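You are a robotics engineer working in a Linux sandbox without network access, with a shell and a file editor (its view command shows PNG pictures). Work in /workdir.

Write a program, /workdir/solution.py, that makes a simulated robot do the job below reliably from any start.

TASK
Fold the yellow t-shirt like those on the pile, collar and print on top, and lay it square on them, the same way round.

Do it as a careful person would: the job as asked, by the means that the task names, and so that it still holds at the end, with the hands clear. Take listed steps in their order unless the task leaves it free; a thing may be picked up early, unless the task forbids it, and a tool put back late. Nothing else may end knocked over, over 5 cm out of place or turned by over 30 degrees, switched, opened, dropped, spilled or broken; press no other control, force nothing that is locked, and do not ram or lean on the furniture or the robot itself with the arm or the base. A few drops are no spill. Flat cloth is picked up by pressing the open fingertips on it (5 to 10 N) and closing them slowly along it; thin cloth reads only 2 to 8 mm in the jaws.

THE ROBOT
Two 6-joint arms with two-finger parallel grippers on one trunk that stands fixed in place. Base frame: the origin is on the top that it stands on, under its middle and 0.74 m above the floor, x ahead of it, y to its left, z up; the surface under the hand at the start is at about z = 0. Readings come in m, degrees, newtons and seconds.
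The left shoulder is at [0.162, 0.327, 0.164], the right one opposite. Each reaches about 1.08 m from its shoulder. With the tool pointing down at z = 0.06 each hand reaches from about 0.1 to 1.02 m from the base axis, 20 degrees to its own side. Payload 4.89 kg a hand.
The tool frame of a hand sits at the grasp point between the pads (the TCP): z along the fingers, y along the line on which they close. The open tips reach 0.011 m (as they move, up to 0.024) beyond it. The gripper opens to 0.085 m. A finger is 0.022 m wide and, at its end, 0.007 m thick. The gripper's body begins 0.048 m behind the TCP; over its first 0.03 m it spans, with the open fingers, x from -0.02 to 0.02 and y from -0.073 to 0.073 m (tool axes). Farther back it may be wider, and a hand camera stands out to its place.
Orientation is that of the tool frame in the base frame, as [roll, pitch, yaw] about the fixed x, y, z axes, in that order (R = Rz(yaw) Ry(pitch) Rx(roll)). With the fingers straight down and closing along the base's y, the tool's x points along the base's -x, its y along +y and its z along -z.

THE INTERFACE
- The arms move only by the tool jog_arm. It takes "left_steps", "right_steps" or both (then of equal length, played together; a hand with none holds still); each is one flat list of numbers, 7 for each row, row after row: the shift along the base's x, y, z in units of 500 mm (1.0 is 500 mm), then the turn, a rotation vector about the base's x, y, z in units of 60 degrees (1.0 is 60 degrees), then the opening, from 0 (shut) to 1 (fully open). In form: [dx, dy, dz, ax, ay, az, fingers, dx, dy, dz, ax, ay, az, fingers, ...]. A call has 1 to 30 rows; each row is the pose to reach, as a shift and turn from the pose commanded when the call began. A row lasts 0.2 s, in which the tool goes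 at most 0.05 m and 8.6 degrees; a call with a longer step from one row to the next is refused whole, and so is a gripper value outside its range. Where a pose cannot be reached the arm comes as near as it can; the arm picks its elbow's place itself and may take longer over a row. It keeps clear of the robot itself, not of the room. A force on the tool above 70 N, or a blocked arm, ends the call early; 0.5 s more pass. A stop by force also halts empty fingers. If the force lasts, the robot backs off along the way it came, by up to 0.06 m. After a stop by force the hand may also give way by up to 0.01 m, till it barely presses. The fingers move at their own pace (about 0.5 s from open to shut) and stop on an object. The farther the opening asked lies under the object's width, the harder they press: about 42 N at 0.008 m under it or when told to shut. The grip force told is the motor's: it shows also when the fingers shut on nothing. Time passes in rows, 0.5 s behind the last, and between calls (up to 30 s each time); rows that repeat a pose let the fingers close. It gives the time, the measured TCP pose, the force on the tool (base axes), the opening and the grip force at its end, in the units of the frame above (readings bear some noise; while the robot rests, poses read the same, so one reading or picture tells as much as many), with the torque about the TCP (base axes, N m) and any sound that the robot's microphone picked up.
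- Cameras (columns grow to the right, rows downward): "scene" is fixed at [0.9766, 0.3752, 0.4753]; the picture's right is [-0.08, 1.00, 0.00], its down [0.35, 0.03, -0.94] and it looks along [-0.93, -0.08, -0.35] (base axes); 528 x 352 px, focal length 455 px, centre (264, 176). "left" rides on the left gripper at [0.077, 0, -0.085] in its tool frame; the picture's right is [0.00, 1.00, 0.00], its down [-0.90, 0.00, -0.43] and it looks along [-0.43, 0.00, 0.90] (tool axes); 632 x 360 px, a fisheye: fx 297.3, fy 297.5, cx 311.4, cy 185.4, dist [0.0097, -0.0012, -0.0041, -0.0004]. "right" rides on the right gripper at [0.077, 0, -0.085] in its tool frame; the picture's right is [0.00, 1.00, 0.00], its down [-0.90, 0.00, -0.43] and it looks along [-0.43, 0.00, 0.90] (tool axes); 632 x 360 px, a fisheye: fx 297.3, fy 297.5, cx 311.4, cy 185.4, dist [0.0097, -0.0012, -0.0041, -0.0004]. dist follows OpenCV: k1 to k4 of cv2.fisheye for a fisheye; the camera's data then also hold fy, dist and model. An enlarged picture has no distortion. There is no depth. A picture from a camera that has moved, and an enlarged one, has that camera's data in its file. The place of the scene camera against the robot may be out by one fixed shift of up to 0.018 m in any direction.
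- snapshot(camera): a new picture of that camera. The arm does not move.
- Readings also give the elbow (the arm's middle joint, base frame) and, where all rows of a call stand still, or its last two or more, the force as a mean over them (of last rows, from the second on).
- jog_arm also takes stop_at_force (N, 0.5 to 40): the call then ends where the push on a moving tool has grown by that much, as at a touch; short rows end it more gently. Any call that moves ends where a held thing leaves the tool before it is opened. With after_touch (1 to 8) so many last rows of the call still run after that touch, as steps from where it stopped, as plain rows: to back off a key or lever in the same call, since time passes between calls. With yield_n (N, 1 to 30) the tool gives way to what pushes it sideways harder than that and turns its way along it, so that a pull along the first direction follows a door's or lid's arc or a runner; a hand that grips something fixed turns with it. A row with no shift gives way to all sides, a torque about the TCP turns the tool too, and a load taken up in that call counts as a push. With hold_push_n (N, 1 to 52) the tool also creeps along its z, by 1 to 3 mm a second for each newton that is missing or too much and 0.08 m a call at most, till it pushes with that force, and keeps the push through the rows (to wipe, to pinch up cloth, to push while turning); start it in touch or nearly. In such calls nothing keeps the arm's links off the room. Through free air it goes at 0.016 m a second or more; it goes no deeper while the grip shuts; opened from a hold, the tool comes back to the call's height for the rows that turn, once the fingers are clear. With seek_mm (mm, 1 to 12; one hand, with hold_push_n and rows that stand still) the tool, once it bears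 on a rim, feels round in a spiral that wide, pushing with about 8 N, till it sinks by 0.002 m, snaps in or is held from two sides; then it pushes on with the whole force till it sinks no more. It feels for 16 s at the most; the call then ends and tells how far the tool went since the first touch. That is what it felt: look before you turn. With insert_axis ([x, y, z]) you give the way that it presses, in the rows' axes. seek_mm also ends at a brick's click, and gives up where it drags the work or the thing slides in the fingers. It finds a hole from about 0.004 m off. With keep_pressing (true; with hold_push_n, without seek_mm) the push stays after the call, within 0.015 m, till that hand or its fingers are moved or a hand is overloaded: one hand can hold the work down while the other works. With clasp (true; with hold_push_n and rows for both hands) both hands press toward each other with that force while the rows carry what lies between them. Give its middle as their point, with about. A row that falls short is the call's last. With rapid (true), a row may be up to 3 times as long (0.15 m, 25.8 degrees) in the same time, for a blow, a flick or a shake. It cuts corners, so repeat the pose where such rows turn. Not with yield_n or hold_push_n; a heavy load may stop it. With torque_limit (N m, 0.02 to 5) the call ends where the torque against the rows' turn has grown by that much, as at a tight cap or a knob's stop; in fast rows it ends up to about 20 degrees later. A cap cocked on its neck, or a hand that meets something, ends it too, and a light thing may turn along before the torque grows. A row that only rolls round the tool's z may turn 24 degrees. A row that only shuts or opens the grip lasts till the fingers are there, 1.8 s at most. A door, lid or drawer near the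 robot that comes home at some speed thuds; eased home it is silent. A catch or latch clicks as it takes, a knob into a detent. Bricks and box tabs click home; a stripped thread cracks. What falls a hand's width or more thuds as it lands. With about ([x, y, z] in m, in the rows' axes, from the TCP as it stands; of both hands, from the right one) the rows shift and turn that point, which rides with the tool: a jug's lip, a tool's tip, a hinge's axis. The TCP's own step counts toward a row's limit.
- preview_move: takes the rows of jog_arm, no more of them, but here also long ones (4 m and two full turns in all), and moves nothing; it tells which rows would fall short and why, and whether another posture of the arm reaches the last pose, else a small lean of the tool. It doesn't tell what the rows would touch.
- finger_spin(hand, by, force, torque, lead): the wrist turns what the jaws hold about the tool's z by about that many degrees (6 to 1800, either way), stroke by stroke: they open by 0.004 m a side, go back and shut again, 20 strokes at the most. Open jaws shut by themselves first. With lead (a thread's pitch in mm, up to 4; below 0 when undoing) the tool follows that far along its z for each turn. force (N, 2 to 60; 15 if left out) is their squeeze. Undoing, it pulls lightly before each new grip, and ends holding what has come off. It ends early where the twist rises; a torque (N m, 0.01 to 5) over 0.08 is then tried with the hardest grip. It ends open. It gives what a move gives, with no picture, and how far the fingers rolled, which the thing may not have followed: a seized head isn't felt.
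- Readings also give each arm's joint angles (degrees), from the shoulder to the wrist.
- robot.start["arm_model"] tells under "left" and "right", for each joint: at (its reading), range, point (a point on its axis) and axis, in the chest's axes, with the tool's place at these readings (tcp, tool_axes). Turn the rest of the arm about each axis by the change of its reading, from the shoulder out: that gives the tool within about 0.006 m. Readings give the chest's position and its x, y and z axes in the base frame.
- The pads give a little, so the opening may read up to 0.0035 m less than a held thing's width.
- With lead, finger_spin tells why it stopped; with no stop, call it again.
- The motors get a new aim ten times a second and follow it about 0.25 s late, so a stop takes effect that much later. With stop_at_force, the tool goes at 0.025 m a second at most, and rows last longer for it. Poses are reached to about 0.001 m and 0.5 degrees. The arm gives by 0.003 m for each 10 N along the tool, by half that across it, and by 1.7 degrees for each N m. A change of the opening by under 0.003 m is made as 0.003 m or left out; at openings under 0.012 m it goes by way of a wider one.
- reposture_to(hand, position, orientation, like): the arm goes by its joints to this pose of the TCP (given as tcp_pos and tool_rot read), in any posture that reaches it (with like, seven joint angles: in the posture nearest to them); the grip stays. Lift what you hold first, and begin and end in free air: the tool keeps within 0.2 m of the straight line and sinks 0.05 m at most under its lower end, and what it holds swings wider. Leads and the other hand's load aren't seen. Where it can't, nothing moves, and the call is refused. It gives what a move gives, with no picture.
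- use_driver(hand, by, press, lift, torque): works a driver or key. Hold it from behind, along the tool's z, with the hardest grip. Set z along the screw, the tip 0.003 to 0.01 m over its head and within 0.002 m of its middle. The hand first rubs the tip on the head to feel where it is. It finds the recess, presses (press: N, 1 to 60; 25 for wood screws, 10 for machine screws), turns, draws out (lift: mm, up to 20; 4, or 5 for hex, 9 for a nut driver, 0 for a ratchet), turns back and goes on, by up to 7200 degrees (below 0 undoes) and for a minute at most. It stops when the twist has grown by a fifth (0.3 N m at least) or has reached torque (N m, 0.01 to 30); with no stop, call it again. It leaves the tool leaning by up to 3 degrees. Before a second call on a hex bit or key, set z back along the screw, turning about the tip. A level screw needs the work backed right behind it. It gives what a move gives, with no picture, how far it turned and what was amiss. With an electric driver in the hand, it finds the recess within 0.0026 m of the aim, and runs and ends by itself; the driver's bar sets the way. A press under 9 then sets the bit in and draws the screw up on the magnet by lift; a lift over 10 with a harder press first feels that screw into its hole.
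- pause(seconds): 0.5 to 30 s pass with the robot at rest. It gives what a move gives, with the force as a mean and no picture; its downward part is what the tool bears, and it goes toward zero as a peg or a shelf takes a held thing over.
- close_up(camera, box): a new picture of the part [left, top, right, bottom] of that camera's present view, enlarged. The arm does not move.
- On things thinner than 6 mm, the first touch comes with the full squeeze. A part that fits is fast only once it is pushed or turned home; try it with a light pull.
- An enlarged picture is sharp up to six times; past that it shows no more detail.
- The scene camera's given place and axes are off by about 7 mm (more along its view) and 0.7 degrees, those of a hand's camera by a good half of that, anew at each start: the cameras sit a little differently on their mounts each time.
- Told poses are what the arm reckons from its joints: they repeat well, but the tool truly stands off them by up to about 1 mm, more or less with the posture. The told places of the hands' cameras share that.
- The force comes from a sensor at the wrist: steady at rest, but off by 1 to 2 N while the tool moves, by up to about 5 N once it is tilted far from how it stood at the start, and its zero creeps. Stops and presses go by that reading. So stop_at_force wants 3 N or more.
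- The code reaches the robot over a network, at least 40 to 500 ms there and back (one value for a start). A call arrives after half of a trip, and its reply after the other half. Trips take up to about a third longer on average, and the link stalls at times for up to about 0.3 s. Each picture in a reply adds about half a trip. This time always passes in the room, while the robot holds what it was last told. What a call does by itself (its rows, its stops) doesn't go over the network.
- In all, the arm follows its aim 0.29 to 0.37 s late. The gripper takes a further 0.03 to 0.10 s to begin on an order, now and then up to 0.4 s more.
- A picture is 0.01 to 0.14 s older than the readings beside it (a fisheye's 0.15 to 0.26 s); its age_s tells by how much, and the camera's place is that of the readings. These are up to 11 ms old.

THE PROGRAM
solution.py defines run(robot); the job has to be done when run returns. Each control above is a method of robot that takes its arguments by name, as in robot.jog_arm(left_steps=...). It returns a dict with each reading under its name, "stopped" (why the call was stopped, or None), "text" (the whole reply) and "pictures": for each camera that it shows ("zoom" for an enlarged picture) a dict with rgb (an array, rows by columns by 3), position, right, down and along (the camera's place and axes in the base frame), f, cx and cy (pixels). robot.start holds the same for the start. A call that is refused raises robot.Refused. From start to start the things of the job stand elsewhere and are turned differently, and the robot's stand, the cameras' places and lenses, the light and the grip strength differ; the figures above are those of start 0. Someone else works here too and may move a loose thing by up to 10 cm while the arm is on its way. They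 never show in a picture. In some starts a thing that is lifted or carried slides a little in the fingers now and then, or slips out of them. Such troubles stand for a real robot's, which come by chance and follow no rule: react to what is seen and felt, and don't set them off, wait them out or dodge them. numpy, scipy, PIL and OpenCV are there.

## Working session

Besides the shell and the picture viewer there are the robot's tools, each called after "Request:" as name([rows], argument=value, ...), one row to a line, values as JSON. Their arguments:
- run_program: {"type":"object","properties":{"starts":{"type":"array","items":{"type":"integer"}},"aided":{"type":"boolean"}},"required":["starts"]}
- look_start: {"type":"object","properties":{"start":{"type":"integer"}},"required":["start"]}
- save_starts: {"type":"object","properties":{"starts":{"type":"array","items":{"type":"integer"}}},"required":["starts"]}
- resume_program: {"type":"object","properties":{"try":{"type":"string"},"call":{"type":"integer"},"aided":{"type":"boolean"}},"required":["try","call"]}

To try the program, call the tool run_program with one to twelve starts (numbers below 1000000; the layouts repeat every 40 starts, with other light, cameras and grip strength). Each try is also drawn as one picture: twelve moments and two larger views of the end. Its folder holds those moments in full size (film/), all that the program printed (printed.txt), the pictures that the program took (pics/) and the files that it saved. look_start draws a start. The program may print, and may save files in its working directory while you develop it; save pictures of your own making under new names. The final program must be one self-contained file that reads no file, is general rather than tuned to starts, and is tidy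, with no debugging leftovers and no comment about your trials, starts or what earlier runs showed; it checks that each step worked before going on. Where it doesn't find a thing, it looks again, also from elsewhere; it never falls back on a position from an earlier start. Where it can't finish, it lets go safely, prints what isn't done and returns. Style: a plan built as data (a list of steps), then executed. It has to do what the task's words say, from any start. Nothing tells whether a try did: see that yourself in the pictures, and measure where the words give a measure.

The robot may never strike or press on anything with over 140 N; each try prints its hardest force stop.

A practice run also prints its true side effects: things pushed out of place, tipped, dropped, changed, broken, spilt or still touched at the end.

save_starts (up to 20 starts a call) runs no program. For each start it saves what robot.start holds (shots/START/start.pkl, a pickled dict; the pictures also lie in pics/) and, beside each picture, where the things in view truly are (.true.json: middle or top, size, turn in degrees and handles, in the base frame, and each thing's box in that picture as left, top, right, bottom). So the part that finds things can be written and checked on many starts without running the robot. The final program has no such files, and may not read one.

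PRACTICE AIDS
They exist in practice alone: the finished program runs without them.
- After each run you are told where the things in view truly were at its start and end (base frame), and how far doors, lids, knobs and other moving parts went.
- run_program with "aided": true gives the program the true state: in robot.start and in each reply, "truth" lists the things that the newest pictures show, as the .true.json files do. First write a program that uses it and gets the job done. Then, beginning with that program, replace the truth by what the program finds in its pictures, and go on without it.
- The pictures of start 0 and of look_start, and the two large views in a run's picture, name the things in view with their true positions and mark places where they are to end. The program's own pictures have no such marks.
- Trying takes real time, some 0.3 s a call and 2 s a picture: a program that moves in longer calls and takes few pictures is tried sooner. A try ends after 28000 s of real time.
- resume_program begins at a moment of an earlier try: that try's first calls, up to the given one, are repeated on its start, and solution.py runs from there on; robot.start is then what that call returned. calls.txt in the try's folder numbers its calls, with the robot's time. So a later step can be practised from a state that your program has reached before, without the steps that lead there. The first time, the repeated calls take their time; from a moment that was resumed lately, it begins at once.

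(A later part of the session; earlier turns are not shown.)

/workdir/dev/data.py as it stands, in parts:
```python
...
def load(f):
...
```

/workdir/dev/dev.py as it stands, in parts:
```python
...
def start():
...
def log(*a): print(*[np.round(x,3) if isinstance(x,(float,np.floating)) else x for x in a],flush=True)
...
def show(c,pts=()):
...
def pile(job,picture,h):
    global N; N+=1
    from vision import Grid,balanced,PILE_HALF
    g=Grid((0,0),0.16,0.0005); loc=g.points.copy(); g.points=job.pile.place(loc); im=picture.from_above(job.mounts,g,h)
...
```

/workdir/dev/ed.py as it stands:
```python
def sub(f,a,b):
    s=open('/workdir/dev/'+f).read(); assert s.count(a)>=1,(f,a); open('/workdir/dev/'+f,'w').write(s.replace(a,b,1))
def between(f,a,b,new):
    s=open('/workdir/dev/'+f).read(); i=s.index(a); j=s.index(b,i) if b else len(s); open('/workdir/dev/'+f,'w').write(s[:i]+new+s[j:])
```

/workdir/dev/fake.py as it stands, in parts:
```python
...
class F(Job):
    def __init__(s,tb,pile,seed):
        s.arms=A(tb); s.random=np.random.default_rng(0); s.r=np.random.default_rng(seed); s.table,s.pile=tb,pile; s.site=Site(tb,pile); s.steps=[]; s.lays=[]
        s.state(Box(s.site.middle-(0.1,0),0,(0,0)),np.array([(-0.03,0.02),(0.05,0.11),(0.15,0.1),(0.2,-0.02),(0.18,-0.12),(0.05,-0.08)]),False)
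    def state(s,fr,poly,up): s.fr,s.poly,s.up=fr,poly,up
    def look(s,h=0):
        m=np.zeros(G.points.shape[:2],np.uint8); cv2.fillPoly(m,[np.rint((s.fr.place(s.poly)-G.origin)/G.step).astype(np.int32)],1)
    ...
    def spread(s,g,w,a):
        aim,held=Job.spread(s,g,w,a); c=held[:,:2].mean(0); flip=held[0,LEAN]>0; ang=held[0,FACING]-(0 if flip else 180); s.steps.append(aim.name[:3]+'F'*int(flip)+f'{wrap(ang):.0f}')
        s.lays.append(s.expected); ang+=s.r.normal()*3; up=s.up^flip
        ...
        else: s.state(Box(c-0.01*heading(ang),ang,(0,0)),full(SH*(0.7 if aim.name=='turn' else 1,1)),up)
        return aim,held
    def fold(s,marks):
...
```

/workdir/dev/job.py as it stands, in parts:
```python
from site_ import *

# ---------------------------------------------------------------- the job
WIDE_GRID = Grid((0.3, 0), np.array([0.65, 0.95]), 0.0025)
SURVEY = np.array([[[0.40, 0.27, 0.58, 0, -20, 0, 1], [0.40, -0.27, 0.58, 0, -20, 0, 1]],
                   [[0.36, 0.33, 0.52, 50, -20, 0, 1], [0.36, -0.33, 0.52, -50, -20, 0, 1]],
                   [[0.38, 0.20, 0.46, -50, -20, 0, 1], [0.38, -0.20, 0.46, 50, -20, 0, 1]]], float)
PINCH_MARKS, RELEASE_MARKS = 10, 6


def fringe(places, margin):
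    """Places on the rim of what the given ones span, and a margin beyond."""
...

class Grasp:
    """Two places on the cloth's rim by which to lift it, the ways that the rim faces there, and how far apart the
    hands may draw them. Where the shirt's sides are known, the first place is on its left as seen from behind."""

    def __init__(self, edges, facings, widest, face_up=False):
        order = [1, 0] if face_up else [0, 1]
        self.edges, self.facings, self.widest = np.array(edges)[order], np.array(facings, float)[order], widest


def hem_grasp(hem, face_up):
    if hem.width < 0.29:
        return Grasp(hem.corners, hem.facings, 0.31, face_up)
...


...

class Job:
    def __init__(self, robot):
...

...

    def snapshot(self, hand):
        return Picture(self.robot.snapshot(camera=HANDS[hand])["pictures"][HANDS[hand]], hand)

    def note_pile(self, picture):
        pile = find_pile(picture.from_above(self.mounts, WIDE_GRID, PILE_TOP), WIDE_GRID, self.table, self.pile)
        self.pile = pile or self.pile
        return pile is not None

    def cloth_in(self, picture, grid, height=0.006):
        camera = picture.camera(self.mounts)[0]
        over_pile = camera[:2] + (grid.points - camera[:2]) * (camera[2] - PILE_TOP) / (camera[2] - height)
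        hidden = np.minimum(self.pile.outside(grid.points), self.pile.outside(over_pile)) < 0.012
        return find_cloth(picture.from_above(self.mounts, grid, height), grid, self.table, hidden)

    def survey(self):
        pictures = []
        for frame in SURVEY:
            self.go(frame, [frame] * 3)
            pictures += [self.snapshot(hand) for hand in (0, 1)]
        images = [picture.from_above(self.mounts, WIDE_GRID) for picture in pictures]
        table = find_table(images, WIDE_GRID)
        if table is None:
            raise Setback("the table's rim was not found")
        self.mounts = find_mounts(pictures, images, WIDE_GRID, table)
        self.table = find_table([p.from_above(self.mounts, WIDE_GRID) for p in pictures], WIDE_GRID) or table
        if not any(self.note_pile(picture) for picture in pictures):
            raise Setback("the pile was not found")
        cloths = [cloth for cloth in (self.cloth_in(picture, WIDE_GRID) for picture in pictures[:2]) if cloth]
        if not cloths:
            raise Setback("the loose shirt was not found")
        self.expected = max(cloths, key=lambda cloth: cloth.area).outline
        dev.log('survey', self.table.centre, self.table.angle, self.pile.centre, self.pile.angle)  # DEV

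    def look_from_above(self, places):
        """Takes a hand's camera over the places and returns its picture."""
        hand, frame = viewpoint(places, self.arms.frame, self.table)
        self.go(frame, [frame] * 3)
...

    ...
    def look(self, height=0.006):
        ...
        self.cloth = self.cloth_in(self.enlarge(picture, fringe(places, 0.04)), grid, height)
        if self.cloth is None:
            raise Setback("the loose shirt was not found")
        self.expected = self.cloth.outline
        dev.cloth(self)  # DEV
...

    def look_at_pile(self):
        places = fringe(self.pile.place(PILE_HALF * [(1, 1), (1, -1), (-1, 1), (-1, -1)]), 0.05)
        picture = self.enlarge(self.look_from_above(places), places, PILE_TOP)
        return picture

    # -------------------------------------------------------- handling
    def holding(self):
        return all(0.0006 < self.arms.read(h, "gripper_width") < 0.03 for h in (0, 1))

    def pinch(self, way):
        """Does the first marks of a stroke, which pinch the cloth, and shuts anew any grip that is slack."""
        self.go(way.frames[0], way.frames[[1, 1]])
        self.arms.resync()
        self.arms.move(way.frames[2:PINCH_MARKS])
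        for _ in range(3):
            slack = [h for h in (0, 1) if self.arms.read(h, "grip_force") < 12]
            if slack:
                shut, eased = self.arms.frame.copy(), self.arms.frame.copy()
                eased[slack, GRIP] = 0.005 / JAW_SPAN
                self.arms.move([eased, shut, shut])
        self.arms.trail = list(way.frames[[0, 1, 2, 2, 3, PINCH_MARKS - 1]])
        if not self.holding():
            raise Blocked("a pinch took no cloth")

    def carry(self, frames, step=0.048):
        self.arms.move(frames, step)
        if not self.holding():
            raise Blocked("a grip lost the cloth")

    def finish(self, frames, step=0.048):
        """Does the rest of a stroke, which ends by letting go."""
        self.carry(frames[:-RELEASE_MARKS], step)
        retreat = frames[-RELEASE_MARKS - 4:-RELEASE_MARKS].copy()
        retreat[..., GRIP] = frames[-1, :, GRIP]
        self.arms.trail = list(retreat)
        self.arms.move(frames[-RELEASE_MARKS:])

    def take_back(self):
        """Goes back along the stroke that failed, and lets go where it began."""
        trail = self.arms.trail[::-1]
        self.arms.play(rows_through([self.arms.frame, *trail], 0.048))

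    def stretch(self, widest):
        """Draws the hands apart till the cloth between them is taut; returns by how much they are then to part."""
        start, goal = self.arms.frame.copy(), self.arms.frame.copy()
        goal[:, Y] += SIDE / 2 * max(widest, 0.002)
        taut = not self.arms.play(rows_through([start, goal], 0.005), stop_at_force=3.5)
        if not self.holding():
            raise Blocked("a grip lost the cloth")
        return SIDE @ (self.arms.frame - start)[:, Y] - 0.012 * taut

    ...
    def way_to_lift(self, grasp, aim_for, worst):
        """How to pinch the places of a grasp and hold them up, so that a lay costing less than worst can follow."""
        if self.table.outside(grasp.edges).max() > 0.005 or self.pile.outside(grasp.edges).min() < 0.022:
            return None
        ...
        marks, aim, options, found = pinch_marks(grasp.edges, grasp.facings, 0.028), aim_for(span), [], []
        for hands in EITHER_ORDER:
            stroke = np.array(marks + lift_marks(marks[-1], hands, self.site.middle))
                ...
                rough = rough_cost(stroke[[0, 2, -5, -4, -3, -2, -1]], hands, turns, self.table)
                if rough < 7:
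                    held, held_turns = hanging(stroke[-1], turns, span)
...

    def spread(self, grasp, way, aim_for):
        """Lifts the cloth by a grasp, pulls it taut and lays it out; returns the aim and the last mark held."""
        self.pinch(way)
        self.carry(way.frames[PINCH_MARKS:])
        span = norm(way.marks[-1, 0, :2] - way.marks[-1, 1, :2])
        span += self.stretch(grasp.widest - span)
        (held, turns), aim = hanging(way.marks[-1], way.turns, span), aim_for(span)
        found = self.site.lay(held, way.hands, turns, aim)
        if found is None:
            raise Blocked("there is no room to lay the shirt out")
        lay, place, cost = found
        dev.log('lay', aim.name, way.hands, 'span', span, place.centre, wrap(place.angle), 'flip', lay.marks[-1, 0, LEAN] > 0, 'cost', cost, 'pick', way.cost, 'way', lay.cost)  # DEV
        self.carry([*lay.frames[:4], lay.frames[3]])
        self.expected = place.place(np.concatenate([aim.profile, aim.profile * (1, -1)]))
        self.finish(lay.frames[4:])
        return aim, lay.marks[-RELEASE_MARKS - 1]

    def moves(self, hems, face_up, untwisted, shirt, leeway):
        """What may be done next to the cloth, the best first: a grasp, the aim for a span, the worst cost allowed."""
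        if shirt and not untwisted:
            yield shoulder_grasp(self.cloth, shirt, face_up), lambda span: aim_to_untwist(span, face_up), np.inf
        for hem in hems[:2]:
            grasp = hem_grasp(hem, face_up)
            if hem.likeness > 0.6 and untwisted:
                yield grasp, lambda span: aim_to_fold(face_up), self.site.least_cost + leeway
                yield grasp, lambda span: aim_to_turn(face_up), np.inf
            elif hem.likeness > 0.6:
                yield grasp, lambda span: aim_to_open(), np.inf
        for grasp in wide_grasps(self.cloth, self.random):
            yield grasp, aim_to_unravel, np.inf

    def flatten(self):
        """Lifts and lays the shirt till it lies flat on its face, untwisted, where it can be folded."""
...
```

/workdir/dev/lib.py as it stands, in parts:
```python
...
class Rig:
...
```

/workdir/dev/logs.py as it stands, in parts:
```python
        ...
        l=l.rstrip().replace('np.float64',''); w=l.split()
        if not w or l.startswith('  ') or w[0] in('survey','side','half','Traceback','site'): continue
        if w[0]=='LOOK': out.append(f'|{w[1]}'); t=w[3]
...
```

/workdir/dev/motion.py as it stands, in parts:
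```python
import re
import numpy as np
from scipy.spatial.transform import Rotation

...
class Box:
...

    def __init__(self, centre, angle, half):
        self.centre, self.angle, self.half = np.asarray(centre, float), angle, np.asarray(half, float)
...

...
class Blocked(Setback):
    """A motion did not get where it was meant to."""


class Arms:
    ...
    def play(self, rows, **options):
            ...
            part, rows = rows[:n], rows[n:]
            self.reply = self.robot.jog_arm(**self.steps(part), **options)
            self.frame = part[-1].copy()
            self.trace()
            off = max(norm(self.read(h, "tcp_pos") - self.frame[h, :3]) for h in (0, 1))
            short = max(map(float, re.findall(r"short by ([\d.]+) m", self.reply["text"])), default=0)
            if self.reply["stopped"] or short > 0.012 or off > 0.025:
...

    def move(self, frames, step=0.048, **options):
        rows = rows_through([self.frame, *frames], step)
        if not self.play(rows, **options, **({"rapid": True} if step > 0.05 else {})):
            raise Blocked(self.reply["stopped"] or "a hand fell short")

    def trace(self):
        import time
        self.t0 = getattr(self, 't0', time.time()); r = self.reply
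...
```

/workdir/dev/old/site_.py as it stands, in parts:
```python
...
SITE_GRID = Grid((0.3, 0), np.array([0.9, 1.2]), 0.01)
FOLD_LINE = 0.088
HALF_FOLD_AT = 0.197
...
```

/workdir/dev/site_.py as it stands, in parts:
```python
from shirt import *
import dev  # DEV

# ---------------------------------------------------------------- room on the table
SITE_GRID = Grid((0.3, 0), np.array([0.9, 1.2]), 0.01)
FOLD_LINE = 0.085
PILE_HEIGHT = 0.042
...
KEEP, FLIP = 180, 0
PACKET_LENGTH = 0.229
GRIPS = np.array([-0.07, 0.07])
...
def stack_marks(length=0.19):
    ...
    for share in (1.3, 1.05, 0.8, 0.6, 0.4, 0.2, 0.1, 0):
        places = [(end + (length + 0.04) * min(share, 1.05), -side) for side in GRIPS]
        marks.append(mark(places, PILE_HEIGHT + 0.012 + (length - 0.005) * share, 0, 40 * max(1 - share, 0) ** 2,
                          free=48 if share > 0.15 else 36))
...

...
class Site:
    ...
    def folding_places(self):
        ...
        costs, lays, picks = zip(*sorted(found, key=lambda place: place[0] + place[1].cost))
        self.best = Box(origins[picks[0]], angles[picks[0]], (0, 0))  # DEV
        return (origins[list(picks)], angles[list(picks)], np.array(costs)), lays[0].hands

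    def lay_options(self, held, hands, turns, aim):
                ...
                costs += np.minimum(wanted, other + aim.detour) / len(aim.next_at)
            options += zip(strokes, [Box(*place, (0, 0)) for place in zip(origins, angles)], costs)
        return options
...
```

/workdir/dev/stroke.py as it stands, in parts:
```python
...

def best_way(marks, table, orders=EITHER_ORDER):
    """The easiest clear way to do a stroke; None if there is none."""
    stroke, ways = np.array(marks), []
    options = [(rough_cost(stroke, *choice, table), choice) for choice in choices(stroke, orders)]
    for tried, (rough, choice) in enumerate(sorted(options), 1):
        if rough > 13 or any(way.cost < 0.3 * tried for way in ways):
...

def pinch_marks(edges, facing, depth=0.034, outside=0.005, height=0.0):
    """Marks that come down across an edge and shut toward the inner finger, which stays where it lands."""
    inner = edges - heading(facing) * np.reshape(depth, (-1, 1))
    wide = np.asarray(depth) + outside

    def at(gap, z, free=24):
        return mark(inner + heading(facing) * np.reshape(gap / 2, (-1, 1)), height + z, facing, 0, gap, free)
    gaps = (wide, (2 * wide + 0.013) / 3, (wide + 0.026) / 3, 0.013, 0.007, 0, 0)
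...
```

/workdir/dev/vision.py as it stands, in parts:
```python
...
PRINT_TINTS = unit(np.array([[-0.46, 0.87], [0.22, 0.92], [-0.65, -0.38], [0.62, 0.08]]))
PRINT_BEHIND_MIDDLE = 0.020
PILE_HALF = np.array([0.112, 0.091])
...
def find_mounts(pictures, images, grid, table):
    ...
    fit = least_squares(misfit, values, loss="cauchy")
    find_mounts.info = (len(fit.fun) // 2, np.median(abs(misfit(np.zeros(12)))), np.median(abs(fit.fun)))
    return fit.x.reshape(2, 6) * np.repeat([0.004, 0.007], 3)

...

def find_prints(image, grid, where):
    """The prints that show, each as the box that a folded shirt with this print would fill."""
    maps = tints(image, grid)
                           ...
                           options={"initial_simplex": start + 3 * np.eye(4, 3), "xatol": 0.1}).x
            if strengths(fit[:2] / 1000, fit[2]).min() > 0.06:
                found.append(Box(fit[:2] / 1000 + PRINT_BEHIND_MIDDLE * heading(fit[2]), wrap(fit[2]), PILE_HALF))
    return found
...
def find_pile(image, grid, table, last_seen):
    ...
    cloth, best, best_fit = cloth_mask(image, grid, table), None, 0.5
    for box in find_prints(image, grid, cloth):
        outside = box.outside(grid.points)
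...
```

```bash
cd /workdir/dev; python3 - <<'E'
from ed import *
sub('vision.py','def find_prints(image, grid, where):\n    """The prints that show, each','def find_prints(image, grid, where, least=0.15):\n    """The prints whose dots show at least this strongly, each')
sub('vision.py','.min() > 0.06:\n                found.append(Box(fit[:2] / 1000 + PRINT_BEHIND_MIDDLE * heading(fit[2]), wrap(fit[2]), PILE_HALF))','.min() > least:\n                found.append(Box(Box(fit[:2] / 1000, fit[2]).place(MIDDLE_FROM_PRINT), wrap(fit[2]), PILE_HALF))')
sub('vision.py','PRINT_BEHIND_MIDDLE = 0.020','MIDDLE_FROM_PRINT = np.array([0.021, -0.003])')
sub('vision.py','for box in find_prints(image, grid, cloth):','for box in find_prints(image, grid, cloth, 0.06):')
sub('motion.py','def __init__(self, centre, angle, half):','def __init__(self, centre, angle, half=(0, 0)):')
for f in ('shirt.py','site_.py'):
    s=open(f).read().replace(', (0, 0))\n',')\n').replace('Box(*place, (0, 0))','Box(*place)').replace('angles[picks[0]], (0, 0))','angles[picks[0]])'); open(f,'w').write(s)
sub('motion.py','''    """A motion did not get where it was meant to."""
''','''    """A motion did not get where it was meant to, or lost its load."""


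class Missed(Blocked):
    """The hands did not get hold of the cloth, which still lies as it did."""
''')
sub('motion.py','''            self.reply = self.robot.jog_arm(**self.steps(part), **options)
''','''            try:
                self.reply = self.robot.jog_arm(**self.steps(part), **options)
            except self.robot.Refused:
                return False
''')
sub('motion.py','            self.trace()\n','            dev.trace(self.reply)  # DEV\n')
between('motion.py','\n    def trace(self)',None,'')
sub('motion.py','import re\n','import re\nimport dev  # DEV\n')
sub('motion.py','''    def move(self, frames, step=0.048, **options):
        rows = rows_through([self.frame, *frames], step)
        if not self.play(rows, **options, **({"rapid": True} if step > 0.05 else {})):
            raise Blocked(self.reply["stopped"] or "a hand fell short")''','''    def move(self, frames, step=0.048):
        if not self.play(rows_through([self.frame, *frames], step), **({"rapid": True} if step > 0.05 else {})):
            raise Blocked("an arm was stopped" if self.reply["stopped"] else "a hand fell short")''')
sub('vision.py','    find_mounts.info = (len(fit.fun) // 2, np.median(abs(misfit(np.zeros(12)))), np.median(abs(fit.fun)))\n','')
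sub('site_.py','FOLD_LINE = 0.085','FOLD_LINE = 0.088')
sub('site_.py','(length + 0.04) * min(share, 1.05)','(length + 0.022) * min(share, 1.05)')
sub('site_.py','+ (length - 0.005) * share','+ length * share')
sub('site_.py','import dev  # DEV\n','')
open('dev.py','a').write('''def trace(r):
    global t0; t0=globals().get('t0',time.time())
    print(f"  [{time.time()-t0:.0f}s t={r['time_s']}]", *[f"{h[0]}:{np.round(r[h+'_tcp_pos'],3).tolist()} F{r[h+'_wrist_force']} w{r[h+'_gripper_width']} g{r[h+'_grip_force']}" for h in ('left','right')], (r['stopped'] or '')[:90], *[l for l in r['text'].split('\\n') if 'reach' in l or 'sound' in l or 'hear' in l], flush=True)
''')

between('job.py','class Grasp','def hem_grasp','''class Grasp:
    """Two places on the cloth's rim by which to lift it, the ways that the rim faces there, how far apart the hands
    may draw them, and the height of what it lies on. The first place is on the shirt's left as seen from behind."""

    def __init__(self, edges, facings, widest, face_up=False, height=0.0):
        order = [1, 0] if face_up else [0, 1]
        self.edges, self.facings = np.array(edges)[order], np.array(facings, float)[order]
        self.widest, self.height = widest, height


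''')
between('job.py','class Job:','    def snapshot','''def require(holds, fault):
    if not np.all(holds):
        raise Setback(fault)


class Job:
    def __init__(self, robot):
        self.robot, self.arms = robot, Arms(robot)
        self.random = np.random.default_rng(0)
        self.mounts = np.zeros((2, 6))
        self.table = Box((0, 0), 0, (2, 2))
        self.pile = self.site = self.cloth = self.expected = self.shirt = self.stacked = None
        self.failed_picks, self.surveys, self.lenience = [], 0, 0.0

    # -------------------------------------------------------- looking
    def go(self, frame, then):
        self.arms.trail = [self.arms.frame.copy()]
        self.arms.move(route(self.arms.frame, frame, self.table) + list(then), 0.11)
        self.arms.trail = []

''')
between('job.py','    def note_pile','    def cloth_in','''    def note_pile(self, picture):
        """Takes in where a picture shows the pile; False if it does not show it."""
        pile = find_pile(picture.from_above(self.mounts, WIDE_GRID, PILE_TOP), WIDE_GRID, self.table, self.pile)
        if pile and self.pile and norm(pile.centre - self.pile.centre) < 0.008:
            pile = Box(pile.centre, self.pile.angle + 0.4 * wrap(pile.angle - self.pile.angle), PILE_HALF)
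        self.pile = pile or self.pile
        return pile is not None

''')
between('job.py','    def survey','    def look_from_above','''    def survey(self):
        """Finds the table, the cameras' true seats, the pile and the shirt; each time from somewhat other places."""
        pictures, frames = [], SURVEY.copy()
        frames[..., X] += 0.04 * np.sin(2 * self.surveys)
        frames[..., YAW] += 20 * np.sin(self.surveys) * SIDE
        self.surveys += 1
        for frame in frames:
            self.go(frame, [frame] * 3)
            pictures += [self.snapshot(hand) for hand in (0, 1)]
        images = [picture.from_above(self.mounts, WIDE_GRID) for picture in pictures]
        table = find_table(images, WIDE_GRID)
        require(table is not None, "the table's rim was not found")
        if not self.mounts.any():
            self.mounts = find_mounts(pictures, images, WIDE_GRID, table)
        self.table = find_table([p.from_above(self.mounts, WIDE_GRID) for p in pictures], WIDE_GRID) or table
        require(any(self.note_pile(picture) for picture in pictures) or self.pile is not None, "the pile was not found")
        cloths = [cloth for cloth in (self.cloth_in(picture, WIDE_GRID) for picture in pictures) if cloth]
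        require(len(cloths) > 0, "the loose shirt was not found")
        self.expected = max(cloths[:2], key=lambda cloth: cloth.area).outline
        dev.log('survey', self.table.centre, self.table.angle, self.pile.centre, self.pile.angle)  # DEV

''')
between('job.py','        if self.cloth is None:\n            raise Setback("the loose shirt was not found")','        self.expected = self.cloth.outline','        require(self.cloth is not None, "the loose shirt was not found")\n')
between('job.py','    def look_at_pile','    def carry(','''    def look_at_pile(self):
        """An enlarged picture of the pile from above."""
        places = fringe(self.pile.place(PILE_HALF * [(1, 1), (1, -1), (-1, 1), (-1, -1)]), 0.07)
        return self.enlarge(self.look_from_above(places), places, PILE_TOP)

    # -------------------------------------------------------- handling
    def holding(self):
        return all(0.0006 < self.arms.read(h, "gripper_width") < 0.03 for h in (0, 1))

    def pinch(self, way):
        """Does the first marks of a stroke, which pinch the cloth, and shuts anew any grip that is slack."""
        self.cloth = None
        self.failed_picks.append((way.marks[3, :, :2], way.hands, way.turns))
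        try:
            self.go(way.frames[0], way.frames[[1, 1]])
            self.arms.resync()
            self.arms.trail = list(way.frames[:2])
            self.arms.move(way.frames[2:PINCH_MARKS])
        except Blocked as blocked:
            raise Missed(blocked) from blocked
        for _ in range(3):
            slack = [h for h in (0, 1) if self.arms.read(h, "grip_force") < 12]
            if slack:
                shut, eased = self.arms.frame.copy(), self.arms.frame.copy()
                eased[slack, GRIP] = 0.005 / JAW_SPAN
                self.arms.move([eased, shut, shut])
        self.arms.trail = list(way.frames[[0, 1, 2, 2, 3, PINCH_MARKS - 1]])
        if not self.holding():
            raise Missed("a pinch took no cloth")
        self.failed_picks.pop()

    def has_failed(self, stroke, hands, turns):
        """Whether a stroke's pinch has failed before with these hands and half turns, or three times with any."""
        same = [pick[1:] for pick in self.failed_picks if norm(pick[0] - stroke[3, :, :2]).max() < 0.02]
        return len(same) >= 3 or (hands, turns) in same

''')
between('job.py','    def finish(','    def stretch','''    def finish(self, frames, step=0.048):
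        """Does the rest of a stroke, which ends by letting go."""
        self.carry(frames[:-RELEASE_MARKS], step)
        retreat = frames[-RELEASE_MARKS - 4:-RELEASE_MARKS].copy()
        retreat[..., GRIP] = frames[-1, :, GRIP]
        self.arms.trail = list(retreat)
        self.arms.move(frames[-RELEASE_MARKS:])
        self.arms.trail = []

    def take_back(self):
        """Goes back along a motion that was not finished, and so lets go where it began."""
        if self.arms.trail:
            self.arms.play(rows_through([self.arms.frame, *self.arms.trail[::-1]], 0.048))
        if self.arms.frame[:, GRIP].min() < 0.1:
            opened = self.arms.frame.copy()
            opened[:, GRIP] = 0.3
            self.arms.play([opened] * 3)
        self.arms.trail = []

''')
between('job.py','        if self.table.outside(grasp.edges).max()','        for hands in EITHER_ORDER:','''        if self.table.outside(grasp.edges).max() > 0.005 or self.pile.outside(grasp.edges).min() < 0.022 - 9 * grasp.height:
            return None
        span = min(norm(grasp.edges[0] - grasp.edges[1]) + 0.05, grasp.widest)
        marks, aim = pinch_marks(grasp.edges, grasp.facings, 0.028, grasp.height), aim_for(span)
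        options, found = [], []
''')
sub('stroke.py','def pinch_marks(edges, facing, depth=0.034, outside=0.005, height=0.0):','def pinch_marks(edges, facing, depth=0.034, height=0.0):')
sub('stroke.py','''    inner = edges - heading(facing) * np.reshape(depth, (-1, 1))
    wide = np.asarray(depth) + outside
''','''    inner, wide = edges - heading(facing) * depth, depth + 0.005
''')
sub('stroke.py','heading(facing) * np.reshape(gap / 2, (-1, 1))','heading(facing) * gap / 2')
sub('job.py','                if rough < 7:','                if rough < 7 and not self.has_failed(stroke, hands, turns):')
between('job.py','    def spread(','    def moves(','''    def spread(self, grasp, way, aim_for):
        """Lifts the cloth by a grasp, pulls it taut and lays it out; returns the aim, the place and the last mark held."""
        self.pinch(way)
        self.carry(way.frames[PINCH_MARKS:])
        span = norm(way.marks[-1, 0, :2] - way.marks[-1, 1, :2])
        span += self.stretch(grasp.widest - span)
        (held, turns), aim = hanging(way.marks[-1], way.turns, span), aim_for(span)
        found = self.site.lay(held, way.hands, turns, aim)
        if found is None:
            raise Blocked("there is no room to lay the shirt out")
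        lay, place, cost = found
        dev.log('lay', aim.name, way.hands, 'span', span, place.centre, wrap(place.angle), 'flip', lay.marks[-1, 0, LEAN] > 0, 'cost', cost, 'pick', way.cost, 'way', lay.cost)  # DEV
        self.site.shunned.append(place)
        self.carry([*lay.frames[:4], lay.frames[3]])
        self.expected = place.place(np.concatenate([aim.profile, aim.profile * (1, -1)]))
        self.finish(lay.frames[4:])
        self.site.shunned.pop()
        return aim, place, lay.marks[-RELEASE_MARKS - 1]

    def take_off_pile(self):
        """Takes a shirt that lies badly on the pile back to the table, by its folded edge."""
        stacked, self.stacked = self.stacked, None
        for side in (0.06, 0.05, 0.07):
            edges = stacked.place([(-PILE_HALF[0], side), (-PILE_HALF[0], -side)])
            grasp = Grasp(edges, [stacked.angle + 180] * 2, 0.2, height=PILE_HEIGHT + 0.004)
            way = self.way_to_lift(grasp, aim_to_unravel, np.inf)
            if way:
                self.spread(grasp, way, aim_to_unravel)
                return
        raise Setback("the hands cannot get at the shirt on the pile")

''')
s=open('job.py').read(); s=s[:s.index('    def moves(')]
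s+='''    def moves(self, hems, shirt, lie):
        """What may be done next to the cloth, the best first: a grasp, the aim for a span, the worst cost allowed."""
        if shirt and not lie.untwisted:
            yield shoulder_grasp(self.cloth, shirt, lie.face_up), lambda span: aim_to_untwist(span, lie.face_up), np.inf
        for hem in hems[:2]:
            grasp = hem_grasp(hem, lie.face_up)
            if hem.likeness > 0.55 and (lie.untwisted or shirt):
                yield grasp, lambda span: aim_to_fold(lie.face_up), self.site.least_cost + lie.leeway
                yield grasp, lambda span: aim_to_turn(lie.face_up), np.inf
            elif hem.likeness > 0.55:
                yield grasp, lambda span: aim_to_open(), np.inf
        for grasp in wide_grasps(self.cloth, self.random):
            yield grasp, aim_to_unravel, np.inf

    def next_move(self, hems, shirt, lie):
        for grasp, aim_for, worst in self.moves(hems, shirt, lie):
            way = self.way_to_lift(grasp, aim_for, worst)
            if way:
                return grasp, way, aim_for
        self.failed_picks = []
        raise Setback("the hands cannot get at the shirt")

    def flatten(self):
        """Lifts and lays the shirt till it lies flat on its face, untwisted, where it can be folded."""
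        if self.stacked:
            self.take_off_pile()
        lie = Lie()
        for attempt in range(14):
            cloth = self.look()
            if self.site is None or norm(self.pile.centre - self.site.pile.centre) > 0.015:
                self.site = Site(self.table, self.pile)
                dev.log('site', self.site.best.centre, self.site.best.angle, self.site.least_cost)  # DEV
            hems, shirt = lie.judge(cloth)
            dev.log('hems', [(round(h.fit, 2), round(h.likeness, 2), round(h.width, 3)) for h in hems[:2]], lie.face_up)  # DEV
            if lie.last == "fold":
                lie.untwisted = shirt and hems[0].fit > 0.9 - 0.008 * max(attempt - 7, 0) and hems[0].width > 0.29
                if lie.untwisted and not lie.face_up and len(self.site.folding_ways(shirt.centre, shirt.angle)) == 4:
                    self.shirt = shirt
                    return
            grasp, way, aim_for = self.next_move(hems, shirt, lie)
            dev.show(cloth, grasp.edges)  # DEV
            try:
                aim, place, held = self.spread(grasp, way, aim_for)
            except Blocked as blocked:
                dev.log('BLOCKED', blocked)  # DEV
                self.take_back()
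                lie = lie if isinstance(blocked, Missed) else Lie()
                continue
            if aim.name == lie.last and aim.name in ("turn", "fold"):
                self.site.shunned.append(place)
            lie.follow(aim, held)
        raise Setback("the shirt does not lie flat")

    # -------------------------------------------------------- folding
    def do(self, stroke):
        """Does a whole stroke, from its pinch to its release."""
        way = best_way(stroke, self.table, allowed=lambda hands, turns: not self.has_failed(stroke, hands, turns))
        require(way is not None, "the hands cannot get to where they are needed")
        dev.log('fold', way.cost, way.room, way.hands)  # DEV
        dev.show(self.cloth, stroke[3, :, :2])  # DEV
        self.pinch(way)
        self.finish(way.frames[PINCH_MARKS:], 0.03)

    def fold(self, marks):
        self.do(placed(marks, self.shirt.centre[None], np.array([self.shirt.angle]))[0])

    def reach(self, axis, levels):
        """The lowest and the highest coordinate of the shirt along one of its own axes, at levels of the other."""
        ends = np.array((self.cloth or self.look()).reach(self.shirt, axis, levels))
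        require(np.isfinite(ends), "the shirt is not where it was")
        return ends

    def within(self, values, wanted, tolerance):
        return abs(np.asarray(values) - wanted) < tolerance + self.lenience

    def fold_side(self, side):
        """Turns one side of the shirt in, by the hem's corner and the sleeve."""
        levels = np.append(self.reach(X, side * 0.125)[0] + 0.028, np.arange(0.29, 0.34, 0.005))
        widths = side * self.reach(Y, levels)[int(side > 0)]
        picks = [0, 1 + widths[1:].argmax()]
        self.fold(side_fold_marks(np.stack([levels[picks], side * widths[picks]], -1)))
        edge = side * self.reach(Y, np.arange(0.03, 0.37, 0.02))[int(side > 0)]
        dev.log('side', edge)  # DEV
        require(self.within(edge, PACKET_WIDTH / 2, 0.017), "the fold is not where it belongs")

    def fold_in_half(self):
        """Turns the hem up to the collar."""
        sides = self.reach(Y, (0.04, 0.06)).mean() + GRIPS
        edges = np.stack([self.reach(X, sides)[0], sides], -1)
        self.fold(half_fold_marks(edges, self.shirt.local(self.cloth.outline)[:, X].max()))
        local = self.shirt.local(self.look(0.015).outline)
        low, high = local.min(0), local.max(0)
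        sides, ends = self.reach(Y, np.linspace(low[X] + 0.025, high[X] - 0.06, 8)), self.reach(X, GRIPS)[0]
        dev.log('half', low, high, sides, ends)  # DEV
        require(self.within(high - low, (PACKET_LENGTH, PACKET_WIDTH + 0.004), 0.022), "the packet has not the pile's size")
        require(self.within(sides.T, (low[Y], high[Y]), 0.018) & self.within(ends, low[X], 0.018), "the packet is not square")

    def stack(self):
        """Takes the packet by its folded edge and lays it on the pile, turning it over."""
        sides = self.reach(Y, (0.24, 0.27, 0.3)).mean() + GRIPS
        edges = np.stack([self.reach(X, sides)[0], sides], -1)
        picture = self.look_at_pile()
        if not self.note_pile(picture):
            self.survey()
        dev.pile(self, picture, PILE_TOP)  # DEV
        self.do(carry_strokes(edges, self.shirt.centre[None], np.array([self.shirt.angle]), self.pile)[0])
        self.stacked = self.pile

    def inspect(self):
        """Checks that the print is on top, the right way round and in the middle, and that nothing sticks out."""
        picture, grid = self.look_at_pile(), Grid(self.pile.centre, 0.25, 0.001)
        dev.pile(self, picture, 0.06)  # DEV
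        stack = find_cloth(picture.from_above(self.mounts, grid, 0.055), grid, self.table, self.pile.outside(grid.points) > 0.12)
        require(stack is not None, "the pile was not found")
        prints = find_prints(balanced(picture.from_above(self.mounts, grid, 0.078), self.table.outside(grid.points) < 0),
                             grid, stack.mask)
        require(len(prints) > 0, "the print is not on top")
        self.stacked = top = prints[0]
        local = Box(top.centre, self.pile.angle).local(stack.outline)
        low, high = local.min(0), local.max(0)
        dev.log('inspect', low, high, wrap(top.angle - self.pile.angle))  # DEV
        require(abs(wrap(top.angle - self.pile.angle)) < 10, "the shirt lies askew on the pile")
        require(self.within(high - low, (PACKET_LENGTH, PACKET_WIDTH), 0.032), "the shirt sticks out over the pile")
        require(self.within((low + high) / 2, 0, 0.022), "the shirt is off the middle of the pile")


# ---------------------------------------------------------------- the plan
Step = namedtuple("Step", "name action arguments back_to")
PLAN = [
    Step("find the pile and the shirt", Job.survey, (), 0),
    Step("spread the shirt out on its face", Job.flatten, (), 1),
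    Step("fold its left side in", Job.fold_side, (1,), 1),
    Step("fold its right side in", Job.fold_side, (-1,), 1),
    Step("fold its hem up to its collar", Job.fold_in_half, (), 1),
    Step("lay it on the pile", Job.stack, (), 1),
    Step("check that it lies square", Job.inspect, (), 1),
]
MOST_SETBACKS = 6


def run(robot):
    job, index, setbacks = Job(robot), 0, 0
    while index < len(PLAN):
        step = PLAN[index]
        try:
            step.action(job, *step.arguments)
            index += 1
        except Setback as setback:
            print(f"Could not {step.name}: {setback}.")
            job.take_back()
            setbacks += 1
            if setbacks > MOST_SETBACKS:
                print("Not done: " + "; ".join(left.name for left in PLAN[index:]) + ".")
                return
            if not isinstance(setback, Missed):
                index = step.back_to
                job.lenience += 0.002
    print("The shirt is folded and lies on the pile.")
'''
s=s.replace('def require(','''class Lie:
    """What is known of how the shirt lies, from the way in which it was last laid out."""

    def __init__(self):
        self.last = self.left_at = None
        self.face_up = self.untwisted = False
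        self.leeway = 3.0

    def follow(self, aim, held):
        self.last, self.left_at = aim.name, held[:, :2]
        self.face_up ^= bool(held[0, LEAN] > 0)
        self.untwisted = aim.name in ("untwist", "turn", "fold")
        self.leeway += 2 * (aim.name == "turn")

    def judge(self, cloth):
        """The likely hems, the likeliest first, and the shirt's own frame if it was laid by its hem and came out flat."""
        prints = find_prints(cloth.image, cloth.grid, cloth.mask)
        self.face_up = bool(prints) or self.face_up and self.last in ("untwist", "turn")
        hems, by_hem = find_hems(cloth, prints), self.last in ("open", "fold")
        for hem in hems:
            if by_hem or self.last == "turn":
                hem.likeness += hem.lies_at(self.left_at) * (0.5 if not by_hem else 0.1 if hem.fit > FLAT_FIT else -0.4)
        hems.sort(key=lambda hem: -hem.likeness)
        return hems, centre_line(cloth, hems[0]) if by_hem and hems and hems[0].fit > FLAT_FIT else None


def require(''',1).replace('PINCH_MARKS, RELEASE_MARKS = 10, 6\n','PINCH_MARKS, RELEASE_MARKS = 10, 6\nFLAT_FIT = 0.78\n').replace('from site_ import *\n','from site_ import *\nfrom collections import namedtuple\n')
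open('job.py','w').write(s)
sub('site_.py','PACKET_LENGTH = 0.229','PACKET_LENGTH, PACKET_WIDTH = 0.229, 0.189')
sub('stroke.py','def best_way(marks, table, orders=EITHER_ORDER):','def best_way(marks, table, allowed=lambda hands, turns: True):')
sub('stroke.py','for choice in choices(stroke, orders)]\n    for tried','for choice in choices(stroke) if allowed(*choice)]\n    for tried')
sub('fake.py','s.steps=[]; s.lays=[]','s.steps=[]; s.lays=[]; s.failed_picks=[]; s.lenience=0; s.stacked=None')
sub('fake.py','aim,held=Job.spread(s,g,w,a)','aim,place,held=Job.spread(s,g,w,a)')
sub('fake.py','        return aim,held','        return aim,place,held')
sub('fake.py','def look(s,h=0):','def look(s,h=0.0):')
E
cat > build.py <<'E'
# joins the modules into one file: build.py [dev]
import re,sys
dev=len(sys.argv)>1; parts=[]
for f in ('motion','stroke','vision','shirt','site_','job'):
    lines=[l for l in open(f'/workdir/dev/{f}.py').read().split('\n') if not re.match(r'(import|from) ',l) and (dev or '# DEV' not in l)]
    parts.append('\n'.join(lines).strip('\n'))
head='''"""Folds the loose t-shirt like those on the pile and lays it square on them.

The shirt is lifted with both hands and laid out again until it lies flat on its face. Then its sides are turned in,
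its hem is turned up to its collar, and the packet is turned over onto the pile. PLAN, at the end, lists the steps.
"""
import re
from collections import namedtuple
from itertools import product, takewhile

import cv2
import numpy as np
from scipy import ndimage
from scipy.optimize import least_squares, minimize
from scipy.spatial.transform import Rotation
'''
s=head+'\n'+'\n\n\n'.join(parts)+'\n'
if dev: s+='''
import sys,traceback; sys.path.insert(0,'/workdir/dev'); import dev
real_run=run
def run(robot):
    dev.start()
    try: real_run(robot)
    except Exception: traceback.print_exc(file=sys.stdout)
'''
open('/workdir/solution.py','w').write(s); print(len(s.split('\n')),'lines')
E
sed -i 's/from vision import Grid,balanced,PILE_HALF/Grid,balanced=[getattr(sys.modules.get(type(job).__module__) or type("M",(),type(job).look.__globals__),n) for n in ("Grid","balanced")]/' dev.py; python3 - <<'E'
s=open('/workdir/dev/dev.py').read(); import re
s=re.sub(r'    Grid,balanced=.*\n','    Grid,balanced=[type(job).look.__globals__[n] for n in ("Grid","balanced")]\n',s); open('/workdir/dev/dev.py','w').write(s)
E
python3 build.py; python3 -m pyflakes ../solution.py 2>&1 | head; bash fakeall.sh 4 7 3 9 22 19 12 | cut -c1-200
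```

```text
1477 lines
python3.13: No module named pyflakes
3 ok unrF-15 opeF-15 unt98 fol-8 least 1.0 room 0.008 over 0.042 t 139 cpu 9/20 lay [1.2, 1.3, 1.2, 1.4] fold [0.0, 0.1, 0.3, 0.4]
7 ok unr158 ope-15 unt-105 folF-15 least 1.0 room 0.009 over 0.045 t 140 cpu 9/22 lay [0.7, 1.5, 2.3, 2.6] fold [0.0, 0.2, 0.0, 0.7]
9 ok unr-180 ope8 untF0 fol-172 least 1.1 room 0.013 over 0.031 t 134 cpu 10/22 lay [1.1, 0.8, 1.0, 1.9] fold [0.0, 0.3, 0.1, 0.6]
12 ok unrF-22 opeF-15 unt-180 fol-15 least 1.2 room 0.004 over 0.031 t 140 cpu 9/21 lay [1.4, 1.3, 1.3, 1.6] fold [0.0, 0.3, 0.3, 0.3]
19 ok unr142 ope142 untF150 fol38 least 4.9 room 0.005 over 0.147 t 150 cpu 29/51 lay [1.3, 1.3, 1.2, 7.2] fold [0.1, 0.1, 1.6, 4.5]
22 ok unrF-22 opeF45 unt-30 folF-22 least 3.3 room 0.006 over 0.029 t 147 cpu 20/35 lay [5.2, 7.6, 2.5, 4.2] fold [0.0, 0.7, 0.9, 0.1]
```

```bash
cd /workdir/dev; python3 - <<'E'
from ed import *
sub('job.py','''        stacked, self.stacked = self.stacked, None
''','''        stacked, self.stacked = self.stacked, None
        if self.cloth_in(self.look_from_above(fringe(np.vstack([self.expected, stacked.centre]), 0.1)), WIDE_GRID):
            return
''')
sub('job.py','''        self.do(carry_strokes(edges, self.shirt.centre[None], np.array([self.shirt.angle]), self.pile)[0])
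        self.stacked = self.pile
''','''        self.stacked = self.pile
        self.do(carry_strokes(edges, self.shirt.centre[None], np.array([self.shirt.angle]), self.pile)[0])
''')
sub('job.py','"""Takes a shirt that lies badly on the pile back to the table, by its folded edge."""','"""Takes the shirt off the pile by its folded edge, unless it shows on the table."""')
E
python3 build.py dev; sed -i "s/in('survey','side','half','Traceback','site')/in('survey','side','half','Traceback','site','The')/" logs.py
```

```text
1504 lines
```

Request:
run_program(starts=[521,523,525,527,528,530,531,533,535,539,541,542], aided=true)

```text
start 521: the program ran to its end; ended at 537 s after 214 calls; force stops 0; side effects: none; picture: runs/029_start521/film.png
truly, at the start (base frame, m): yellow painting t-shirt middle [0.43, 0.046, 0.026], its own corners (two of the hem, then the upper outer ends) [[0.412, 0.041, 0.001], [0.474, 0.016, 0.001], [0.514, 0.001, 0.005], [0.333, 0.064, 0.001]], the middle of its top edge [0.501, -0.044, 0.001], 24% lying open; folded yellow t-shirt middle [0.329, 0.319, 0.031], turned 122.0 degrees; folded yellow t-shirt middle [0.327, 0.331, 0.01], turned 119.0 degrees
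truly, at the end (base frame, m): yellow painting t-shirt middle [0.331, 0.326, 0.056], its own corners (two of the hem, then the upper outer ends) [[0.311, 0.207, 0.057], [0.231, 0.328, 0.055], [0.326, 0.307, 0.054], [0.303, 0.294, 0.047]], the middle of its top edge [0.224, 0.284, 0.043], 29% lying open

start 523: the program ran to its end; ended at 271 s after 103 calls; force stops 0; side effects: none; picture: runs/029_start523/film.png
truly, at the start (base frame, m): yellow painting t-shirt middle [0.335, -0.006, 0.026], its own corners (two of the hem, then the upper outer ends) [[0.317, -0.001, 0.001], [0.354, -0.056, 0.001], [0.379, -0.091, 0.005], [0.264, 0.063, 0.001]], the middle of its top edge [0.343, -0.121, 0.001], 24% lying open; folded yellow t-shirt middle [0.313, 0.291, 0.031], turned 122.0 degrees; folded yellow t-shirt middle [0.311, 0.302, 0.01], turned 119.0 degrees
truly, at the end (base frame, m): yellow painting t-shirt middle [0.311, 0.3, 0.057], its own corners (two of the hem, then the upper outer ends) [[0.29, 0.212, 0.051], [0.203, 0.328, 0.044], [0.251, 0.34, 0.061], [0.322, 0.239, 0.056]], the middle of its top edge [0.207, 0.24, 0.041], 30% lying open

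start 525: the program ran to its end; ended at 637 s after 228 calls; force stops 0; side effects: none; picture: runs/029_start525/film.png
truly, at the start (base frame, m): yellow painting t-shirt middle [0.386, -0.103, 0.026], its own corners (two of the hem, then the upper outer ends) [[0.368, -0.107, 0.001], [0.428, -0.136, 0.001], [0.467, -0.153, 0.005], [0.29, -0.08, 0.001]], the middle of its top edge [0.452, -0.197, 0.001], 24% lying open; folded yellow t-shirt middle [0.329, 0.267, 0.031], turned 82.0 degrees; folded yellow t-shirt middle [0.332, 0.281, 0.01], turned 79.0 degrees
truly, at the end (base frame, m): yellow painting t-shirt middle [0.337, 0.273, 0.057], its own corners (two of the hem, then the upper outer ends) [[0.262, 0.214, 0.043], [0.247, 0.344, 0.046], [0.338, 0.34, 0.052], [0.305, 0.218, 0.065]], the middle of its top edge [0.228, 0.303, 0.043], 28% lying open

start 527: the program ran to its end; ended at 205 s after 92 calls; force stops 0; side effects: none; picture: runs/029_start527/film.png
truly, at the start (base frame, m): yellow painting t-shirt middle [0.474, -0.008, 0.026], its own corners (two of the hem, then the upper outer ends) [[0.456, -0.001, 0.001], [0.49, -0.059, 0.001], [0.512, -0.094, 0.005], [0.407, 0.065, 0.001]], the middle of its top edge [0.475, -0.123, 0.001], 24% lying open; folded yellow t-shirt middle [0.477, 0.311, 0.031], turned 121.0 degrees; folded yellow t-shirt middle [0.475, 0.322, 0.01], turned 118.0 degrees
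truly, at the end (base frame, m): yellow painting t-shirt middle [0.49, 0.316, 0.055], its own corners (two of the hem, then the upper outer ends) [[0.455, 0.212, 0.046], [0.379, 0.314, 0.047], [0.425, 0.36, 0.055], [0.491, 0.292, 0.046]], the middle of its top edge [0.396, 0.252, 0.043], 29% lying open

start 528: the program ran to its end; ended at 221 s after 93 calls; force stops 0; side effects: none; picture: runs/029_start528/film.png
truly, at the start (base frame, m): yellow painting t-shirt middle [0.379, -0.089, 0.026], its own corners (two of the hem, then the upper outer ends) [[0.361, -0.093, 0.001], [0.42, -0.123, 0.001], [0.458, -0.142, 0.005], [0.284, -0.064, 0.001]], the middle of its top edge [0.442, -0.186, 0.001], 24% lying open; folded yellow t-shirt middle [0.339, 0.265, 0.031], turned 65.0 degrees; folded yellow t-shirt middle [0.345, 0.267, 0.01], turned 62.0 degrees
truly, at the end (base frame, m): yellow painting t-shirt middle [0.355, 0.266, 0.059], its own corners (two of the hem, then the upper outer ends) [[0.279, 0.251, 0.056], [0.308, 0.335, 0.045], [0.363, 0.299, 0.059], [0.323, 0.269, 0.047]], the middle of its top edge [0.255, 0.319, 0.043], 28% lying open

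start 530: the program ran to its end; ended at 273 s after 106 calls; force stops 0; side effects: none; picture: runs/029_start530/film.png
truly, at the start (base frame, m): yellow painting t-shirt middle [0.395, -0.026, 0.026], its own corners (two of the hem, then the upper outer ends) [[0.377, -0.022, 0.001], [0.419, -0.074, 0.001], [0.447, -0.106, 0.005], [0.319, 0.036, 0.001]], the middle of its top edge [0.414, -0.14, 0.001], 24% lying open; folded yellow t-shirt middle [0.321, 0.283, 0.031], turned 66.0 degrees; folded yellow t-shirt middle [0.327, 0.285, 0.01], turned 63.0 degrees
truly, at the end (base frame, m): yellow painting t-shirt middle [0.322, 0.291, 0.056], its own corners (two of the hem, then the upper outer ends) [[0.206, 0.243, 0.051], [0.28, 0.384, 0.047], [0.311, 0.363, 0.062], [0.288, 0.265, 0.05]], the middle of its top edge [0.221, 0.358, 0.035], 30% lying open

start 531: the program ran to its end; ended at 237 s after 101 calls; force stops 0; side effects: none; picture: runs/029_start531/film.png
truly, at the start (base frame, m): yellow painting t-shirt middle [0.483, -0.071, 0.026], its own corners (two of the hem, then the upper outer ends) [[0.464, -0.069, 0.001], [0.512, -0.116, 0.001], [0.542, -0.145, 0.005], [0.4, -0.017, 0.001]], the middle of its top edge [0.513, -0.182, 0.001], 24% lying open; folded yellow t-shirt middle [0.376, 0.296, 0.031], turned 92.0 degrees; folded yellow t-shirt middle [0.377, 0.304, 0.01], turned 89.0 degrees
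truly, at the end (base frame, m): yellow painting t-shirt middle [0.38, 0.299, 0.057], its own corners (two of the hem, then the upper outer ends) [[0.307, 0.201, 0.047], [0.301, 0.35, 0.056], [0.371, 0.364, 0.051], [0.361, 0.263, 0.056]], the middle of its top edge [0.265, 0.302, 0.043], 29% lying open

start 533: the program ran to its end; ended at 234 s after 98 calls; force stops 0; side effects: none; picture: runs/029_start533/film.png
truly, at the start (base frame, m): yellow painting t-shirt middle [0.335, -0.089, 0.026], its own corners (two of the hem, then the upper outer ends) [[0.317, -0.095, 0.001], [0.38, -0.118, 0.001], [0.42, -0.133, 0.005], [0.238, -0.073, 0.001]], the middle of its top edge [0.408, -0.178, 0.001], 24% lying open
truly, at the end (base frame, m): yellow painting t-shirt middle [0.3, 0.243, 0.055], its own corners (two of the hem, then the upper outer ends) [[0.231, 0.183, 0.054], [0.232, 0.354, 0.008], [0.282, 0.286, 0.049], [0.26, 0.16, 0.058]], the middle of its top edge [0.183, 0.242, 0.043], 31% lying open

start 535: the program ran to its end; ended at 232 s after 92 calls; force stops 0; side effects: none; picture: runs/029_start535/film.png
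truly, at the start (base frame, m): yellow painting t-shirt middle [0.376, -0.038, 0.026], its own corners (two of the hem, then the upper outer ends) [[0.357, -0.037, 0.001], [0.407, -0.081, 0.001], [0.44, -0.109, 0.005], [0.29, 0.011, 0.001]], the middle of its top edge [0.413, -0.147, 0.001], 24% lying open; folded yellow t-shirt middle [0.431, 0.258, 0.031], turned 113.0 degrees; folded yellow t-shirt middle [0.429, 0.266, 0.01], turned 110.0 degrees
truly, at the end (base frame, m): yellow painting t-shirt middle [0.428, 0.262, 0.055], its own corners (two of the hem, then the upper outer ends) [[0.393, 0.133, 0.04], [0.32, 0.299, 0.05], [0.393, 0.31, 0.057], [0.412, 0.211, 0.049]], the middle of its top edge [0.318, 0.23, 0.042], 31% lying open

start 539: the program ran to its end; ended at 1507 s after 588 calls; force stops 0; side effects: none; picture: runs/029_start539/film.png
truly, at the start (base frame, m): yellow painting t-shirt middle [0.331, -0.095, 0.026], its own corners (two of the hem, then the upper outer ends) [[0.32, -0.11, 0.001], [0.385, -0.094, 0.001], [0.425, -0.083, 0.005], [0.242, -0.138, 0.001]], the middle of its top edge [0.442, -0.127, 0.001], 24% lying open
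truly, at the end (base frame, m): yellow painting t-shirt middle [0.151, 0.197, 0.059], its own corners (two of the hem, then the upper outer ends) [[0.117, 0.124, 0.046], [0.102, 0.267, 0.033], [0.087, 0.258, 0.053], [0.099, 0.128, 0.064]], the middle of its top edge [0.034, 0.141, 0.036], 30% lying open

start 541: the program ran to its end; ended at 218 s after 89 calls; force stops 0; side effects: none; picture: runs/029_start541/film.png
truly, at the start (base frame, m): yellow painting t-shirt middle [0.337, 0.139, 0.026], its own corners (two of the hem, then the upper outer ends) [[0.322, 0.151, 0.001], [0.338, 0.086, 0.001], [0.349, 0.045, 0.005], [0.295, 0.228, 0.001]], the middle of its top edge [0.304, 0.029, 0.001], 24% lying open; folded yellow t-shirt middle [0.509, 0.406, 0.031], turned 78.0 degrees; folded yellow t-shirt middle [0.515, 0.415, 0.01], turned 76.0 degrees
truly, at the end (base frame, m): yellow painting t-shirt middle [0.519, 0.405, 0.056], its own corners (two of the hem, then the upper outer ends) [[0.417, 0.377, 0.045], [0.451, 0.465, 0.053], [0.5, 0.442, 0.062], [0.505, 0.404, 0.047]], the middle of its top edge [0.402, 0.42, 0.045], 30% lying open

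start 542: the program ran to its end; ended at 639 s after 254 calls; force stops 0; side effects: none; picture: runs/029_start542/film.png
truly, at the start (base frame, m): yellow painting t-shirt middle [0.26, -0.055, 0.026], its own corners (two of the hem, then the upper outer ends) [[0.243, -0.047, 0.001], [0.272, -0.107, 0.001], [0.292, -0.145, 0.005], [0.199, 0.023, 0.001]], the middle of its top edge [0.252, -0.17, 0.001], 24% lying open
truly, at the end (base frame, m): yellow painting t-shirt middle [0.196, 0.174, 0.056], its own corners (two of the hem, then the upper outer ends) [[0.101, 0.103, 0.049], [0.13, 0.24, 0.047], [0.137, 0.211, 0.067], [0.164, 0.13, 0.054]], the middle of its top edge [0.079, 0.191, 0.043], 30% lying open
```

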